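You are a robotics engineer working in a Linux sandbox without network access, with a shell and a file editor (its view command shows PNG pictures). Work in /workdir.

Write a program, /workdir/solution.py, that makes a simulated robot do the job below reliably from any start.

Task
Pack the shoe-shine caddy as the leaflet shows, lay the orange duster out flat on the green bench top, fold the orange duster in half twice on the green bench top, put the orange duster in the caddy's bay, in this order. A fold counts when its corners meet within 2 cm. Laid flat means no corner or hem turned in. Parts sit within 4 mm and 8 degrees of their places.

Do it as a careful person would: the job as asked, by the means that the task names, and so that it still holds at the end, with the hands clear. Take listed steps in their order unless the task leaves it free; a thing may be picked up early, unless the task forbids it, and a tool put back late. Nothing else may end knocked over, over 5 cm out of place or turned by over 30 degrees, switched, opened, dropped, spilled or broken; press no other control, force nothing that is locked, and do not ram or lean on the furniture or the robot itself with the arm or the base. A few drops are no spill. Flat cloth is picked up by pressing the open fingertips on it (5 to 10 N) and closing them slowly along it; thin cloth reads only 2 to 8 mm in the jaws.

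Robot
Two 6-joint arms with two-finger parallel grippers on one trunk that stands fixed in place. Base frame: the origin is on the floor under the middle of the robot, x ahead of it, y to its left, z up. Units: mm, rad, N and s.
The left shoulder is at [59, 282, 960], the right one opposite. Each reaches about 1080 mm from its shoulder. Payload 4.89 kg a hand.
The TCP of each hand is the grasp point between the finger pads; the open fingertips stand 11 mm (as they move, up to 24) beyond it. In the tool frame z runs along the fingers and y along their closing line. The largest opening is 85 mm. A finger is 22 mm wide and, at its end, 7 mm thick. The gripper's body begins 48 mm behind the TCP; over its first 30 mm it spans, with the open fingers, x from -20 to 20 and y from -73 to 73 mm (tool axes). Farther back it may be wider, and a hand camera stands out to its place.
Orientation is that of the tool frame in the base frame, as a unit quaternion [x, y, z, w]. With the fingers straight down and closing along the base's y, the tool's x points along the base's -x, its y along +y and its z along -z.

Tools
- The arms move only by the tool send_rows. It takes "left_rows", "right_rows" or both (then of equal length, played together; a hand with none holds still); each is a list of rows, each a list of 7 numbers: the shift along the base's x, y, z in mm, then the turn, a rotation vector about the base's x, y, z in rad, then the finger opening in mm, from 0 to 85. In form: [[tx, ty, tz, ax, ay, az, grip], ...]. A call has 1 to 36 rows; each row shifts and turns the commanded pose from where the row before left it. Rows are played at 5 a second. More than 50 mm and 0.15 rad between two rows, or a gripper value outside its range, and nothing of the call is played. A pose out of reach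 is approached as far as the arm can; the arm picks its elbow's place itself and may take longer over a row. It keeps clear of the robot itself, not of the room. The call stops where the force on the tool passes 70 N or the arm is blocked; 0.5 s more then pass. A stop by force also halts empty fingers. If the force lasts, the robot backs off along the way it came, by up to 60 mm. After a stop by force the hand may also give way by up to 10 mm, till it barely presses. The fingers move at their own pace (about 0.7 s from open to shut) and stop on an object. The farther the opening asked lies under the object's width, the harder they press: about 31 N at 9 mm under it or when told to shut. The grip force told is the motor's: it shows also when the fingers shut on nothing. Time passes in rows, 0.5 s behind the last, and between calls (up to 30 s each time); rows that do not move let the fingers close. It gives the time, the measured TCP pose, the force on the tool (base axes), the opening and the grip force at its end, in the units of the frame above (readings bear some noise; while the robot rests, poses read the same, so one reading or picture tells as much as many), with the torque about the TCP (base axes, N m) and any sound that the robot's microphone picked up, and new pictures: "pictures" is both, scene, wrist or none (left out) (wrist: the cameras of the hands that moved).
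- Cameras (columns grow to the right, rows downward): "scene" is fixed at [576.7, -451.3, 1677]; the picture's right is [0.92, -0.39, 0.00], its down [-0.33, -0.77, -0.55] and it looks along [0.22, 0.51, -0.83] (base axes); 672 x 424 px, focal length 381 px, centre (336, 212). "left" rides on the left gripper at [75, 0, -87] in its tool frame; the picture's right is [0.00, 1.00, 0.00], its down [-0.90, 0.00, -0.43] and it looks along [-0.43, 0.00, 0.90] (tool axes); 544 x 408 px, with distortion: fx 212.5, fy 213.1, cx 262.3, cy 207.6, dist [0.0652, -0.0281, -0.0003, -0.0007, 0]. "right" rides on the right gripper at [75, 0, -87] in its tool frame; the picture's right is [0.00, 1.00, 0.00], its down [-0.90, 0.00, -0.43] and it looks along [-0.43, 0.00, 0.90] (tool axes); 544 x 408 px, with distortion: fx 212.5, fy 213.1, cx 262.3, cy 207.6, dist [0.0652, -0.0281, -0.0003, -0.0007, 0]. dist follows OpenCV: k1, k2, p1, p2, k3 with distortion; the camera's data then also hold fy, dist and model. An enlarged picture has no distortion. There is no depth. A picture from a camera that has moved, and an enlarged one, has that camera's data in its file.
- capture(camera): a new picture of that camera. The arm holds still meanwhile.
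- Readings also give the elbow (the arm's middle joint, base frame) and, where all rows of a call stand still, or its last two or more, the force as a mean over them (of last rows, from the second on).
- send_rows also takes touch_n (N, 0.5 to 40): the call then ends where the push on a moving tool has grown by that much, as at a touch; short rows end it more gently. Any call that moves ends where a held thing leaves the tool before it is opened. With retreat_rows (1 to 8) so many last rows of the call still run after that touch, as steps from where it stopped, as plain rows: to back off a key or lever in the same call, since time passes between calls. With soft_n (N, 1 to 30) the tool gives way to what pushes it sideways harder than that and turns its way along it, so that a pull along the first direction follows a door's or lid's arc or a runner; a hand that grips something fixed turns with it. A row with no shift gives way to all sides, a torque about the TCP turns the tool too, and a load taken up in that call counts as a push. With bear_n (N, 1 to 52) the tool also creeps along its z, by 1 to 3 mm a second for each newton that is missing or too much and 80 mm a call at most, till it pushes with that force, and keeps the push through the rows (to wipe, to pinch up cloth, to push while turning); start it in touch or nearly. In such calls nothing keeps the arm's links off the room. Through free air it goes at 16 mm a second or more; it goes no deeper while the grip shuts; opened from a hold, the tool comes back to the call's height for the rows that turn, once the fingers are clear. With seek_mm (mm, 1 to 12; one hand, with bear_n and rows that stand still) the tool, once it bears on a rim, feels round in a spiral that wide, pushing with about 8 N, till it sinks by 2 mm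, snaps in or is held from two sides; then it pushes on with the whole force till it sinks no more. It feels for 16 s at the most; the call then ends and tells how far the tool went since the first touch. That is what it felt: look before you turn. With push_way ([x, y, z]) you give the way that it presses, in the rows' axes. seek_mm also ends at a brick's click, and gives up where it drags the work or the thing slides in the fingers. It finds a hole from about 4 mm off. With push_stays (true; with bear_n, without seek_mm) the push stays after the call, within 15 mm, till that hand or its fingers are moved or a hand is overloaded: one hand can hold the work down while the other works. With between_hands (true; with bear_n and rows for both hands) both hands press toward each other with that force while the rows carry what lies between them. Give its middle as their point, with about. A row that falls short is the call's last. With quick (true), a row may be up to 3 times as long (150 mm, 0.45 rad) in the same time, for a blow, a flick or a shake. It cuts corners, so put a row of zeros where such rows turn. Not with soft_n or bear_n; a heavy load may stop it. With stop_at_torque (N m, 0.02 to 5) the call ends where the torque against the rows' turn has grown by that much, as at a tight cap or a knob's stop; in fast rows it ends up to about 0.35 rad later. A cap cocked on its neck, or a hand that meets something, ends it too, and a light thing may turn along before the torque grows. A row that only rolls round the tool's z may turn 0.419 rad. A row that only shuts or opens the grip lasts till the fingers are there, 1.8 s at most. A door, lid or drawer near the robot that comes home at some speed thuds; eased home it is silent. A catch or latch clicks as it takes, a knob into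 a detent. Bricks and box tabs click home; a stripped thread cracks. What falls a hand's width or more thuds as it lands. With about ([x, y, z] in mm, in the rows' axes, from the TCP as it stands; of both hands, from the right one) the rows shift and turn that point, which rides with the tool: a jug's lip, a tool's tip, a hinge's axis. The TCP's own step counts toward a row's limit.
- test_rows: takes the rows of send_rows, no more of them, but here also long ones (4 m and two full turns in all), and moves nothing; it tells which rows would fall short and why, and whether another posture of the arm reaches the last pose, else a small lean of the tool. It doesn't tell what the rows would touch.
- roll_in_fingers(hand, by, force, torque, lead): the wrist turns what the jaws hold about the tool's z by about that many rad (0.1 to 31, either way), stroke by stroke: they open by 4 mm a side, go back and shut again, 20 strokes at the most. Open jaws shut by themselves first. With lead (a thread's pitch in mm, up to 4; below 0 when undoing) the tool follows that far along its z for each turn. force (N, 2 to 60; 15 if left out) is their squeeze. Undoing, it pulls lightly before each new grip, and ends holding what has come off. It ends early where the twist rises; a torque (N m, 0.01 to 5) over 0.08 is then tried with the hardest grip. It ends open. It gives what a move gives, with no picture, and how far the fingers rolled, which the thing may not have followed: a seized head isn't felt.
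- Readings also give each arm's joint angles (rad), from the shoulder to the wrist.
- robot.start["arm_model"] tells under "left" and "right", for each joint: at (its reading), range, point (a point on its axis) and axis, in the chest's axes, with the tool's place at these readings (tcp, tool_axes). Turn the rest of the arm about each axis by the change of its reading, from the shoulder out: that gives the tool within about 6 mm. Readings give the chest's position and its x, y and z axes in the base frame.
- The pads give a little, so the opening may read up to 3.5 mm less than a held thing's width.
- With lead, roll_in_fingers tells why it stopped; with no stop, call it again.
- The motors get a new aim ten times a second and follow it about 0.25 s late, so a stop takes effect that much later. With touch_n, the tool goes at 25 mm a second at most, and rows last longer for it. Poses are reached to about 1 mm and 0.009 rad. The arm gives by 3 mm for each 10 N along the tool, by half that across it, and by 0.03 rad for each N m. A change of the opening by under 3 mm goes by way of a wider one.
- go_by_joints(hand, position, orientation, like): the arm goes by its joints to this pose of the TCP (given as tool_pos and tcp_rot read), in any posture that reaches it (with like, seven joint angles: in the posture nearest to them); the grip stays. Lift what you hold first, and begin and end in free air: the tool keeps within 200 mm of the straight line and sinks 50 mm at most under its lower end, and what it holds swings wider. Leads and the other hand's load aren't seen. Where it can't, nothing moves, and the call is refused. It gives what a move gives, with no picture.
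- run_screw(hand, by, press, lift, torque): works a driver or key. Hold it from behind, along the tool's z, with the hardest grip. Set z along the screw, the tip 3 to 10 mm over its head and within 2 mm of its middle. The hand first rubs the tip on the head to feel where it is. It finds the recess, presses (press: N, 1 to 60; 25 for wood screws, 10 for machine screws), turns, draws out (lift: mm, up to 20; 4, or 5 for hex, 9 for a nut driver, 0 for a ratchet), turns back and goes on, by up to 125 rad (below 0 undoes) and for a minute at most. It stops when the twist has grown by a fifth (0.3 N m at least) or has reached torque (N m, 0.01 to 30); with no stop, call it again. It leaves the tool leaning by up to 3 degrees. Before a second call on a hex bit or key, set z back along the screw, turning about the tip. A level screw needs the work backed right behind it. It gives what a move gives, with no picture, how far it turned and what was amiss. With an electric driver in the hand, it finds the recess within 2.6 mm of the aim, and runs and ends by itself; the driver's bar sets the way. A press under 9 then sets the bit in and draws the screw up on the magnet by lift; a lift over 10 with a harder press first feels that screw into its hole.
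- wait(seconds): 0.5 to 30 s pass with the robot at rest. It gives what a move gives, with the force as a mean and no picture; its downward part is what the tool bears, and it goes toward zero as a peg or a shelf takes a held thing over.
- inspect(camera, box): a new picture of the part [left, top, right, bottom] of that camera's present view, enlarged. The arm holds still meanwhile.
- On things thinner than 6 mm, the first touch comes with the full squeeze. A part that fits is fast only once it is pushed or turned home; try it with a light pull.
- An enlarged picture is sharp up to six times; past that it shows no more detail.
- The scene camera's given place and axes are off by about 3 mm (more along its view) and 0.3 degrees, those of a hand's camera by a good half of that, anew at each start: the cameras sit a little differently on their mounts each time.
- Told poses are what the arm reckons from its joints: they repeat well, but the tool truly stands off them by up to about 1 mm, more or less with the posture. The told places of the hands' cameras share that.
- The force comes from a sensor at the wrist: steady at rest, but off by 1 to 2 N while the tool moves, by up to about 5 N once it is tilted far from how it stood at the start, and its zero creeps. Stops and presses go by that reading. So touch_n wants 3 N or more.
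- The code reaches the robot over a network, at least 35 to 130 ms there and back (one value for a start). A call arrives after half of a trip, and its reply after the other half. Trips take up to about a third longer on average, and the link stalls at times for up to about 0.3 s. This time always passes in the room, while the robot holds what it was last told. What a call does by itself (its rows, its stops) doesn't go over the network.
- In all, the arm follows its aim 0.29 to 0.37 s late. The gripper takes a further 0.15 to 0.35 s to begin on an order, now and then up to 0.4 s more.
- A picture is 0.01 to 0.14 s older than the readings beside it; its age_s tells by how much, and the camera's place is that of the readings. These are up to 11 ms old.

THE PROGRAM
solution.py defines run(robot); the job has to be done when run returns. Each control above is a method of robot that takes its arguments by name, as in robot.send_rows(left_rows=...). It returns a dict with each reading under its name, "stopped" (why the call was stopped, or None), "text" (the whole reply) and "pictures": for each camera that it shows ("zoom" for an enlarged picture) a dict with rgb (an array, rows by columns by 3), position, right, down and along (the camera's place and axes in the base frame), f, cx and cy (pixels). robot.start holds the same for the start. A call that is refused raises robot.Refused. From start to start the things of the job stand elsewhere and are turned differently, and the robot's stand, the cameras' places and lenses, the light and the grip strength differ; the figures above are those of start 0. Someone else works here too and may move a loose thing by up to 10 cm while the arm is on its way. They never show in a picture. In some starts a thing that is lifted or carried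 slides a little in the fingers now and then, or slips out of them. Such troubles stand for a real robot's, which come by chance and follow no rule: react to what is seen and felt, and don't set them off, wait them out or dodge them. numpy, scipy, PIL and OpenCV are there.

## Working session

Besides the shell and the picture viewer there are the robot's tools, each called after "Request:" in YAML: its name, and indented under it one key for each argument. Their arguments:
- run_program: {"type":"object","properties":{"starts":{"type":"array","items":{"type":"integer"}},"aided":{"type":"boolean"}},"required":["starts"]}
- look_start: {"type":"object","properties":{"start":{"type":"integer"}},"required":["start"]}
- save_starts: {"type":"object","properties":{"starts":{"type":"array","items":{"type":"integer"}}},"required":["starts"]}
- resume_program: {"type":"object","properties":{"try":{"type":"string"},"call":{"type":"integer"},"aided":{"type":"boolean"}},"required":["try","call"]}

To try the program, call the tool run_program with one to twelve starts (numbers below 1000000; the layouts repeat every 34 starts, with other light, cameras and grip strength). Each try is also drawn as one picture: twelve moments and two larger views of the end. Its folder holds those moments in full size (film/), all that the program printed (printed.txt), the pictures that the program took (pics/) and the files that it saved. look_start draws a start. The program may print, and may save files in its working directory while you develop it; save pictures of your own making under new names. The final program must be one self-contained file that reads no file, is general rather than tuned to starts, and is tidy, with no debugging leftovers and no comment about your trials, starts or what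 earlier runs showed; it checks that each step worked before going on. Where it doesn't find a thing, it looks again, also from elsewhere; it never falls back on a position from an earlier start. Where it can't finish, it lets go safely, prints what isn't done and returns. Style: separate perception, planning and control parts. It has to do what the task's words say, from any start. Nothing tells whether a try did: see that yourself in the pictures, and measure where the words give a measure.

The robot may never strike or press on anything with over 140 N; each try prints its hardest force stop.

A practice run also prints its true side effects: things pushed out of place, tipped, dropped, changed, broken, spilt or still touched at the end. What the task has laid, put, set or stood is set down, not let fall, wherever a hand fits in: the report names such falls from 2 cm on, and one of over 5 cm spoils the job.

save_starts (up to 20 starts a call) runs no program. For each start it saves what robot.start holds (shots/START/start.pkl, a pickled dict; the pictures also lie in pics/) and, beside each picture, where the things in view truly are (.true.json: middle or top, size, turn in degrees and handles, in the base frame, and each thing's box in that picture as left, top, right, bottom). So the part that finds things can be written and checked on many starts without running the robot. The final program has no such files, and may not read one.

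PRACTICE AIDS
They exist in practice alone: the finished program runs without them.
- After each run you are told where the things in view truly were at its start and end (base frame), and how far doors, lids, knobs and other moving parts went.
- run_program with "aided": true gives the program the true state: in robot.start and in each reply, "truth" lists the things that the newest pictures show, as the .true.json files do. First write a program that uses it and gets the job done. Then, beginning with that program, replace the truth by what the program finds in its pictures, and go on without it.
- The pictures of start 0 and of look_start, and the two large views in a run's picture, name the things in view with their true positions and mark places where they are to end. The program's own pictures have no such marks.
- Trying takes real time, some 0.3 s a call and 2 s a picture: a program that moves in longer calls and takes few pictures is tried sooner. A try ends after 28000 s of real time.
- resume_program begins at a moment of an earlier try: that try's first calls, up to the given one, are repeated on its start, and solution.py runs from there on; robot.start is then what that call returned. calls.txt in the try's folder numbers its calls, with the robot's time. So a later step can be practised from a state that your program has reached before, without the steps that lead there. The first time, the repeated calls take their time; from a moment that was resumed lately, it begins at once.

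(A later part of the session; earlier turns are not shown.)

```bash
cd /workdir; cat src/i_pack.py src/g_control.py src/z_main.py exp/all.py exp/dev.py
```

```text
# ======================================================================================
# The job: packing the caddy
# ======================================================================================

class Packer:
    """Seats the parts in the leaflet's order."""

    TRIES = 9

    def __init__(self, place):
        self.place, self.hands, self.scene = place, place.hands, place.scene
        self.sought = set()  # parts that the last search did not find

    def pack(self):
        place, scene = self.place, self.scene
        read_dots(place.look("right", out_of(scene.caddy, (100, 0, 0)), 330), scene)
        for kind in LEAFLET_ORDER:
            while parts := [part for part in scene.loose if part.kind is kind]:
                self.pack_part(choose_next(place.arms, scene, parts))

    def pack_part(self, part):
        for _ in range(self.TRIES):
            try:
                self.make_trip(part)
            except Trouble as trouble:
                print(f"{part.name}: {trouble}; looking again")
                self.place.let_go()
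            if part.packed:
                return
        raise Trouble(f"the {part.name} is not in its place")

    def locate(self, part):
        """Make sure where the part and its neighbours stand."""
        place, scene = self.place, self.scene
        if part.frame is not None:
            for sight in place.look(place.nearer_hand(part.frame[:2, 3]), part.frame[:2, 3], 340):
                place.check_parts(sight)
        if part.frame is None and part.last is not None:
            place.search(part, [part.last])
        if part.frame is None or not scene.missing <= self.sought:
            note("survey", part, [one.name for one in scene.loose if one.frame is None])
            place.survey()
            self.sought = scene.missing
            note("surveyed", part)
        if part.frame is None:
            place.search(part, [out_of(scene.caddy, at(spot, 0))[:2] for spots in place.SURVEY for spot in spots])
        if part.frame is None:
            raise Trouble("not to be seen")

    def make_trip(self, part):
        self.locate(part)
        part.packed = self.scene.is_seated(part, part.frame)
        if part.packed:
            return
        planner = TransferPlanner(self.place.arms, self.scene, part)
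        trip = planner.plan()
        note("trip", part, trip)
        if trip is None:
            part.lose(part.frame[:2, 3])
            raise Trouble("no way to move it")
        before = part.frame
        origin = self.take(part, trip.pick)
        try:
            self.carry(part, trip.put)
            if not trip.seats:
                self.set_down(part, trip.put)
                part.frame, part.relayed = settled(part.kind, trip.motion @ before), not tilt_of(before)
            elif not self.seat(part, trip.put):
                self.put_back(part, [*itertools.islice(planner.havens(origin.grasp), 6), origin])
        except Trouble as trouble:
            note("trouble", part, trouble)
            if self.holds(origin.grasp):
                self.put_back(part, [origin])
                self.place.refind_caddy(origin.grasp.hand)
            raise

    def put_back(self, part, stands):
        """Set the held part down at the first stand that it can be carried to. It may have slid in the jaws."""
        for stand in stands:
            try:
                self.carry(part, stand)
            except NoWay:
                continue
            break
        self.set_down(part, stand)
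        part.lose(stand.frame[:2, 3])

    def holds(self, grasp):
        return self.hands.holds(grasp.hand) and -4.5 < self.hands.width(grasp.hand) - grasp.width < 2.5

    def take(self, part, stand):
        """Close the jaws on a part; gives the stand as it truly was."""
        hands, hand, kind = self.hands, stand.grasp.hand, part.kind
        self.place.travel(hand, hover(self.place.arms[hand], stand.pose), stand.opening)
        sight = hands.close_up(hand, out_of(part.frame, kind.foot.corners * 1.3))
        frame, found = fit_part([sight], kind, part.frame)
        note("pick", part, frame, found, stand)
        stand = stand.carried_to(frame @ np.linalg.inv(part.frame) @ stand.frame)
        part.lose(out_of(frame, kind.middle))
        if (top_shown(sight, kind, frame) or 0) < 0.8 or found < 0.5:
            raise Trouble("it is not where it was")
        self.place.follow({hand: [stand.pose.at_height(hands.pose(hand).pos[2] - 10)]})
        if hands.move({hand: [stand.pose]}, step=8, touch_n=6) and hands.move({hand: [stand.pose]}, step=4, touch_n=4):
            raise Trouble("the fingers met something on the way down")
        self.settle(hand, stand.pose)
        hands.work_jaws({hand: [0, 0]})
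        note("gripped", part, hand)
        if not self.holds(stand.grasp):
            hands.work_jaws({hand: [stand.opening] * 2})
            raise Trouble("the jaws did not close on it")
        return stand

    def settle(self, hand, pose):
        for _ in range(2):
            if np.linalg.norm(self.hands.pose(hand).pos - pose.pos) > 0.6:
                self.hands.move({hand: [pose]}, rest=1)

    def check_hold(self, part, grasp, behind=0.0):
        if not self.holds(grasp):
            part.lose(self.hands.pose(grasp.hand).pos + behind)
            raise Trouble("it slipped out of the fingers")

    def convey(self, part, grasp, way):
        """Follow a way with the held part. The hand stops a little after a part has left it."""
        start = self.hands.pose(grasp.hand).pos
        try:
            self.place.follow({grasp.hand: way}, step=25, rest=1)
        finally:
            back = start - self.hands.pose(grasp.hand).pos
            self.check_hold(part, grasp, unit(back) * min(np.linalg.norm(back), 40))

    def carry(self, part, stand):
        """Bring the held part over a stand; high over the bench while other parts might stand anywhere."""
        grasp, hand = stand.grasp, stand.grasp.hand
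        obstacles = self.place.obstacles(hand, but=part) + [ANY_PART] * bool(self.scene.missing - {part})
        way = plan_carry(self.place.arms[hand], self.hands.pose(hand), stand.pose, grasp.width, obstacles, grasp.load)
        if way is None:
            raise NoWay("no clear way to carry it")
        self.convey(part, grasp, way)

    def aim(self, part, stand):
        """The pose that brings the part's foot, as the part now sits in the jaws, to a stand."""
        hands, grasp, hand = self.hands, stand.grasp, stand.grasp.hand
        pose = hands.pose(hand)
        sight = hands.close_up(hand, out_of(pose.frame @ grasp.hold, grasp.kind.foot.corners * 1.3))
        hold, found = fit_held(sight, grasp.kind, pose, grasp.hold)
        note("held", part, hold, found, stand)
        return stand.pose.moved(stand.pose.rot @ (grasp.hold - hold)[:3, 3] * (found > 0.5))

    def set_down(self, part, stand):
        hand = stand.grasp.hand
        goal = self.aim(part, stand)
        self.hands.move({hand: [goal.at_height(self.hands.pose(hand).pos[2] - 10), goal.moved(-4 * UP)]}, step=5, touch_n=4)
        self.check_hold(part, stand.grasp)
        self.release(stand)

    def release(self, stand):
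        hand = stand.grasp.hand
        self.hands.work_jaws({hand: [stand.opening] * 2})
        self.place.rise(hand, 70)

    def sight_holes(self, part, grasp):
        """Make sure where the caddy stands, looking past the held part."""
        hands, scene = self.hands, self.scene
        sight = hands.sight(grasp.hand, (62, 0, 462, 300))
        sight.cover(sight.hidden, out_of(hands.pose(grasp.hand).frame @ grasp.hold, part.kind.foot.corners * 1.1))
        caddy, found = fit_caddy(sight, scene)
        note("caddy", part, caddy, found)
        if found < 0.5:
            raise Trouble("the caddy is not where it was")
        scene.caddy = caddy

    def seat(self, part, stand):
        """Put the held part in its hole and let go; tells whether that could be done."""
        hand = stand.grasp.hand
        for _ in range(2):
            self.sight_holes(part, stand.grasp)
            seat = self.scene.seat(part)
            stand = stand.carried_to(seat)
            if self.insert(part, stand, self.aim(part, stand)):
                break
            self.carry(part, stand)
        else:
            return False
        self.release(stand)
        frame, found = fit_part([self.hands.close_up(hand, out_of(seat, part.kind.foot.corners * 1.3))], part.kind, seat)
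        part.lose(seat[:2, 3])
        part.packed = found > 0.5 and self.scene.is_seated(part, frame)
        note("left", part, hand, frame, found)
        return True

    def insert(self, part, stand, goal):
        """Lower the held part into its hole, feeling for it if need be; tells whether it is in."""
        hands, hand = self.hands, stand.grasp.hand
        press = dict(push_way=DOWN, bear_n=5)

        def high():
            self.check_hold(part, stand.grasp)
            return hands.pose(hand).pos[2] - goal.pos[2] > 2.5

        above = goal.moved((CADDY_TOP - CADDY_FLOOR + 5) * UP)
        if hands.move({hand: [above.at_height(hands.pose(hand).pos[2]), above]}, step=8, rest=1, touch_n=8):
            return False
        self.settle(hand, above)
        stop = hands.move({hand: [goal.moved(-2 * UP * (not stand.tip))]}, step=2, touch_n=6)
        note("down", part, hand, goal, stop)
        if high():
            hands.work_jaws({hand: [0, 0, 0]}, seek_mm=4, **press)
            note("seek", part, hand, goal, None)
        if high() and not part.kind.round:
            for shift in (2.5, -5.0):
                if high():
                    hands.move({hand: [hands.pose(hand).moved(shift * stand.frame[:3, 0])]}, step=1, rest=2, **press)
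                    note("slide", part, hand, goal, None)
        return not high()

# ======================================================================================
# Control
# ======================================================================================

class Trouble(Exception):
    """A step that did not go as planned."""


class NoWay(Trouble):
    """A move that was not begun, as nothing clear leads there."""


class Hands:
    """Moves the two hands along straight lines between poses and keeps their readings."""

    ROWS_A_CALL = 36

    def __init__(self, robot):
        self.robot = robot
        self.reading = robot.start
        self.arms = {hand: Arm(robot.start, hand) for hand in HANDS}
        self.mounts = {}
        self.opening = {hand: 0.0 if self.squeeze(hand) > 5 else min(self.width(hand), 85.0)
                        for hand in HANDS}

    def pose(self, hand):
        return self.arms[hand].pose_from(self.reading, hand)

    def width(self, hand):
        return self.reading[hand + "_gripper_width"]

    def squeeze(self, hand):
        return self.reading[hand + "_gripper_force"]

    def holds(self, hand):
        """Whether the jaws are shut on something."""
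        return self.opening[hand] == 0 and self.width(hand) > 0.8

    def force(self, hand):
        return np.array(self.reading.get(hand + "_mean force", self.reading[hand + "_force"]))

    def send(self, rows, **options):
        """Play rows given by hand; tells why the robot stopped, or None."""
        count = len(next(iter(rows.values())))
        for first in range(0, count, self.ROWS_A_CALL):
            part = {hand + "_rows": np.round(some[first:first + self.ROWS_A_CALL], 4).tolist()
                    for hand, some in rows.items()}
            self.reading = self.robot.send_rows(**part, **options)
            for hand in rows:
                self.opening[hand] = part[hand + "_rows"][-1][6]
            if self.reading["stopped"]:
                return self.reading["stopped"]
        return None

    def rows_along(self, paths, opening, step, rest):
        """Rows that take each hand through its poses, all hands in step."""
        poses = {hand: [self.pose(hand)] for hand in paths}
        for goals in zip(*paths.values()):
            legs = {hand: (poses[hand][-1], goal) for hand, goal in zip(paths, goals)}
            count = max(max(np.linalg.norm(b.pos - a.pos) / step, a.turn_to(b) / 0.14)
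                        for a, b in legs.values())
            count = max(1, int(np.ceil(count)))
            for hand, (a, b) in legs.items():
                poses[hand] += [a.toward(b, (i + 1) / count) for i in range(count)]
        rows = {}
        for hand, line in poses.items():
            grip = opening.get(hand, self.opening[hand])
            line = line + [line[-1]] * rest
            rows[hand] = np.array([[*(b.pos - a.pos), *Rotation.from_matrix(b.rot @ a.rot.T).as_rotvec(), grip]
                                   for a, b in zip(line, line[1:])])
        return rows

    def move(self, paths, opening=None, step=48.0, rest=0, **options):
        """Go through the poses given by hand; tells why the robot stopped, or None."""
        return self.send(self.rows_along(paths, opening or {}, step, rest), **options)

    def work_jaws(self, openings, **options):
        """Go through the openings given by hand, standing still."""
        return self.send({hand: np.array([[0, 0, 0, 0, 0, 0, w] for w in widths], float)
                          for hand, widths in openings.items()}, **options)

    def sight(self, hand, box=None):
        """What a hand's camera shows, all of it or a box enlarged."""
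        if box is None:
            picture = self.robot.capture(camera=hand)["pictures"][hand]
        else:
            picture = self.robot.inspect(camera=hand, box=[int(v) for v in box])["pictures"]["zoom"]
        sight = Sight(picture, self.mounts.get(hand, np.eye(4)))
        for piece in finger_pieces(self.width(hand)):
            sight.cover(sight.hidden, out_of(self.pose(hand).frame, piece.corners))
        return sight

    def close_up(self, hand, points):
        """An enlarged sight that takes in these points."""
        lens = self.robot.start["pictures"][hand]
        start = self.arms[hand].pose_from(self.robot.start, hand)
        view = View(lens)
        pixels = view.project(out_of(start.frame, into(self.pose(hand).frame, points)))
        low, high = np.clip([pixels.min(0), pixels.max(0)], 0, view.size)
        size = view.size * np.clip(((high - low) / view.size).max(), 0.2, 1.0)
        corner = np.clip((low + high - size) / 2, 0, view.size - size)
        return self.sight(hand, [*corner, *(corner + size)])


# ======================================================================================
# The whole job
# ======================================================================================

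def run(robot):
    place = Workplace(robot)
    try:
        place.get_bearings()
        Packer(place).pack()
        Folder(place).finish()
        print("Done: the caddy is packed, and the duster lies folded in its bay.")
    except (Trouble, robot.Refused) as trouble:
        place.let_go()
        undone = [f"packing the {part.name}" for part in place.scene.loose] + ["folding and stowing the duster"]
        print(f"Stopped: {trouble}. Not done: {', '.join(undone)}.")
SPY=PLACE=None; STRAY=[]; SEEN=[]; REC=[]; CUR={}; BUDGET=[1500,4200]; VERB=0
np.set_printoptions(precision=1,suppress=True,linewidth=200)
def ints(a): return np.round(a).astype(int).tolist()
def own(): return np.array(SPY.truth['orange duster']['own_corners'])
def which(p):
    d=np.linalg.norm(own()[:,:2]-p[:2],axis=1); return f'{d.argmin()}' if d.min()<22 else '-'
def gaps(way):
    C=own(); pairs=min(([(0,1),(2,3)],[(0,3),(1,2)]),key=lambda ps:sum(np.linalg.norm(C[i]-C[j]) for i,j in ps))
    out=[]
    for i,j in sorted(pairs,key=lambda p:-C[p[0],1]):
        v=(C[i]-C[j])*np.sign(C[i,2]-C[j,2]+1e-3); out.append(ints([v[:2]@way,v[:2]@left_of(way),v[2]]))
    return out
def spreadof(): C=own(); return f'SPREAD {np.linalg.norm(C[:,None]-C,axis=2).max():.0f} xy {np.linalg.norm(C[:,None,:2]-C[:,:2],axis=2).max():.0f}'
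def packet(way,spine):
    C=own(); P=(C-C[C[:,2].argmin()])[np.argsort(C[:,2])]; return spreadof(),ints(np.c_[P[:,:2]@way,P[:,:2]@spine,P[:,2]][1:])
def record(kind,**k):
    t=SPY.truth['orange duster']; REC.append(dict(kind=kind,after=dict(n=SPY.n,C=own(),open=t['lies_open'],top=t['top_z']),**k)); pickle.dump(REC,open('rec.pkl','wb'))
def keep(tag,part,sights,xy):
    sc=PLACE.scene
    STRAY.append(dict(tag=tag,n=SPY.n,name=part.name,xy=xy,truth=SPY.truth.get(part.name),caddy=sc.caddy,bench=sc.bench,leaflet=[(f,(p.half_length,p.half_width,p.low,p.high,p.rounding,p.middle)) for f,p in sc.leaflet],
        parts=[(p.frame,p.hole,p.packed) for p in sc.parts],sights=[{k:v for k,v in s.__dict__.items() if k not in('tones','likeness')} for s in sights])); pickle.dump(STRAY,open('stray.pkl','wb'))
def note(tag,part=None,*a):
    try: note_(tag,part,*a)
    except Exception as e: print('note failed',tag,repr(e))
    if tag in('seen','trip') and (SPY.n>BUDGET[0] or time.time()-SPY.t0>BUDGET[1]): raise KeyError('budget')
def note_(tag,part=None,*a):
    R=SPY; H=PLACE.hands; t=R.truth.get(part.name) if part else None; head=f"[{R.n} {R.last['clock']:.0f} r{time.time()-R.t0:.0f}] {tag} {part.name if part else ''}"
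    if tag=='pick':
        fr,found,st=a; g=st.grasp
        print(head,f"yaw {st.pose.yaw:.2f} open {st.opening} found {found:.2f} moved",fr[:2,3]-part.frame[:2,3],'err',out_of(fr,part.kind.middle)-t['centre'], '' if part.kind.round else f"{np.degrees(wrap(yaw_of(fr)-np.radians(t['yaw']),np.pi)):.1f}")
    elif tag=='gripped': print(head,R.last[a[0]+'_gripper_width'],R.last[a[0]+'_gripper_force'],R.last[a[0]+'_force'])
    elif tag=='held':
        hold,found,st=a; g=st.grasp; pose=H.pose(g.hand); nom=pose.frame@g.hold; now=pose.frame@hold
        print(head,f'found {found:.2f} tip {st.tip:.2f} foot shift',now[:3,3]-nom[:3,3],f'tilt {np.degrees(np.arccos(min(1,now[:3,2]@nom[:3,2]))):.1f}','true',(t['centre']-out_of(nom,g.kind.middle),t['tilt']))
        R.extra.append((R.n,part.name,pose.frame,g.hold,H.mounts[g.hand],H.width(g.hand),t))
    elif tag=='caddy':
        c=R.truth['shoe-shine caddy']; print(head,f'found {a[1]:.2f} moved',a[0][:2,3]-PLACE.scene.caddy[:2,3],'err',a[0][:2,3]-c['centre'][:2],f'yaw {np.degrees(yaw_of(a[0])):.2f}')
    elif tag in('down','seek','slide'): print(head,H.pose(a[0]).pos-a[1].pos,R.last[a[0]+'_force'],R.last[a[0]+'_ft_torque'],(a[2] or '')[:30])
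    elif tag=='surveyed': print(head,[(p.name[:3]+p.name[-3:],None if p.frame is None else np.round(np.linalg.norm(p.frame[:2,3]-R.truth[p.name]['centre'][:2]),1).item()) for p in PLACE.scene.loose if p.frame is None or np.linalg.norm(p.frame[:2,3]-R.truth[p.name]['centre'][:2])>4])
    elif tag=='wide': keep(tag,part,*a); print(head,len(a[0]),'spot err',a[1]-t['centre'][:2],'true z',t['centre'][2],'tilt',t['tilt'])
    elif tag=='cores': pass
    elif tag=='stray':
        sights,xy,fits=a; keep(tag,part,sights,xy)
        print(head,len(sights),'spot err',xy-t['centre'][:2],*[f"| err {out_of(fr,part.kind.middle)-t['centre']} tilt {np.degrees(tilt_of(fr)):.0f} merit {me:.2f} found {fo:.2f}" for fr,me,fo in fits])
    elif tag=='trip':
        p=a[0]; print(head,p and f'{p.pick.grasp.hand} pitch {p.pick.grasp.pitch:.2f} grip {p.pick.grasp.grip:.0f} seats {p.seats} put tilt {tilt_of(p.put.frame):.1f} cost {p.cost:.0f}')
    elif tag=='left':
        c=R.truth['shoe-shine caddy']
        print(head,f'packed {part.packed} found {a[2]:.2f}',a[1][:2,3]-PLACE.scene.seat(part)[:2,3],'true in caddy',turn2(-np.radians(c['yaw']+90))@(np.array(t['centre'][:2])-c['centre'][:2])-part.hole,'foot',t['foot_top_z'][0],'tilt',t['tilt'])
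    elif tag=='seen':
        d=a[0]; t=R.truth['orange duster']; C=own(); SEEN.append((R.n,d.outline,t,H.mounts))
        if d.open: x=f"in {d.turned_in:.0f} true {ints(np.linalg.norm(C-np.roll(C,-1,0),axis=1)-270)} z {ints(C[:,2]-741)}"
        elif min(d.misfit(270,135),d.misfit(135,135))<25: x=f"{ints(np.r_[d.sides,d.diagonals])} box {ints(d.box[0])} top {t['top_z']}"
        else: x=' '.join(f'{which(k.tip)}:{k.score:.1f}' for k in d.corners[:4])
        print(head,f"{d.share:.2f}/{t['lies_open']}",x,'' if d.whole else 'CUT')
    elif tag=='plan': CUR['plan']=' '.join(f"{h[0]}:{which(p.edge)}" for h,p in a[0].pinches.items())
    elif tag=='pinched': print(head,CUR['plan'],*[f"w{H.width(h)} g{H.squeeze(h):.0f}" for h,p in a[0].pinches.items()])
    elif tag=='laid': CUR['w']=H.width(next(iter(a[0].paths))); print(head,CUR['w'])
    elif tag=='flaw': print('    wipe',f"{np.degrees(wrap(angle_of(a[0].way)-a[1].yaw)):.0f}deg",ints([d for _,d in a[0].spots]))
    elif tag=='flat': print('FLAT')
    elif tag=='turned': CUR['spine']=a[1]
    elif tag=='neaten':
        d,way,length,F=a; rims,out=d.lanes(way); curls=[int(d.curl(r,out)) for r in rims]
        if length>200: record('fold1',way=way); print('FOLD1',curls,*gaps(way),d.is_folded(length,F.slack))
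        else: record('fold2',way=way,spine=CUR['spine']); print('FOLD2',curls if (rims[0]-rims[2])@CUR['spine']<0 else curls[::-1],*packet(way,CUR['spine']),d.is_folded(length,F.slack))
    elif tag=='stowed':
        hd,d,F,way,spine=a; (h,p),=hd.pinches.items(); T=turn2(hd.paths[h][-1].yaw-hd.grips[h].yaw); way,spine=T@way,T@spine; record('stow',way=way,spine=spine)
        print('STOWED',*packet(way,spine),'wall',ints(BAY.side_distance(into(F.scene.caddy,np.c_[d.outline,0*d.outline[:,0]])).max()),'turn',ints(np.degrees(wrap(d.yaws[0]-yaw_of(F.scene.caddy),np.pi/2))),d.lies_in_bay(F.scene.caddy))
    else: print(head,*a)
def job(place): Packer(place).pack(); print('PACKED'); Folder(place).finish(); print('DONE')
def run(robot):
    global SPY,PLACE
    SPY=R=Spy(robot); PLACE=place=Workplace(R); R.extra=[]; sc=place.scene
    try:
        place.get_bearings(); b=np.array(R.truth['green bench top']['top'][:2])
        print('bench',b,'err',sc.bench-b+[355,695],'caddy err',sc.caddy[:2,3]-b+[135,110],'leaflet',len(sc.leaflet))
        job(place)
    except (Trouble,KeyError) as e: print('GAVE UP',repr(e))
    except Exception:
        import traceback; print(traceback.format_exc())
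    finally:
        pickle.dump(R.extra,open('extra.pkl','wb')); pickle.dump(SEEN,open('seen.pkl','wb')); R.save(); print('real',time.time()-R.t0)

# ---------------- dev helpers ----------------
import time, pickle, os
START=int(os.getcwd().split("start")[-1]) if "start" in os.getcwd() else 0
class Spy:
    """wraps the robot: logs calls, keeps truth and pictures"""
    def __init__(s,robot,verbose=True):
        s._r=robot; s.start=robot.start; s.Refused=robot.Refused; s.n=0; s.t0=time.time(); s.log=[]; s.hist=[]; s.verbose=verbose
        s.truth={t['name']:t for t in robot.start.get('truth',[])}; s.last=robot.start
    def __getattr__(s,name):
        f=getattr(s._r,name)
        def call(**k):
            r=f(**k); s.n+=1
            if 'left_tool_pos' in r: s.last=r
            s.hist.append((s.n,name,k,{a:b for a,b in r.items() if a!='pictures'}))
            s.truth.update({t['name']:t for t in r.get('truth',[])})
            for c,p in (r.get('pictures') or {}).items(): s.log.append((s.n,c,p,r.get('truth')))
            known=('left_','right_','clock','chest','left joints allow','right joints allow')
            extra=[l for l in r['text'].split('\n') if not l.startswith(known) and 'of its own' not in l and l.strip()]
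            extra=[l for l in extra if 'changed by as much' not in l and 'stops so far' not in l and 'hardest press' not in l]
            if extra and s.verbose and name not in('capture','inspect'): print('      call',s.n,name,'|'.join(extra)[:75])
            return r
        return call
    def save(s): pickle.dump(s.log,open('log.pkl','wb')); pickle.dump(s.hist,open('hist.pkl','wb'))
    def show(s,tag,*hs):
        l=s.last; print(f"[{s.n} t={l['clock']} real={time.time()-s.t0:.0f}]",tag,*[f"{h[0].upper()} {l[h+'_tool_pos']} F{l[h+'_force']} w{l[h+'_gripper_width']} gf{l[h+'_gripper_force']}" for h in hs])
    def duster(s,quiet=False):
        d=s.truth.get('orange duster')
        if d and not quiet:
            C=np.array(d['own_corners']); print('     duster own',C.astype(int).tolist(),'sides',np.linalg.norm(C-np.roll(C,-1,0),axis=1).astype(int).tolist(),'top',d['top_z'],'open',d['lies_open'])
        return d
_logf=open('dev.txt','a',buffering=1)
import builtins
def print(*a,**k): builtins.print(*a,**k,file=_logf)
```

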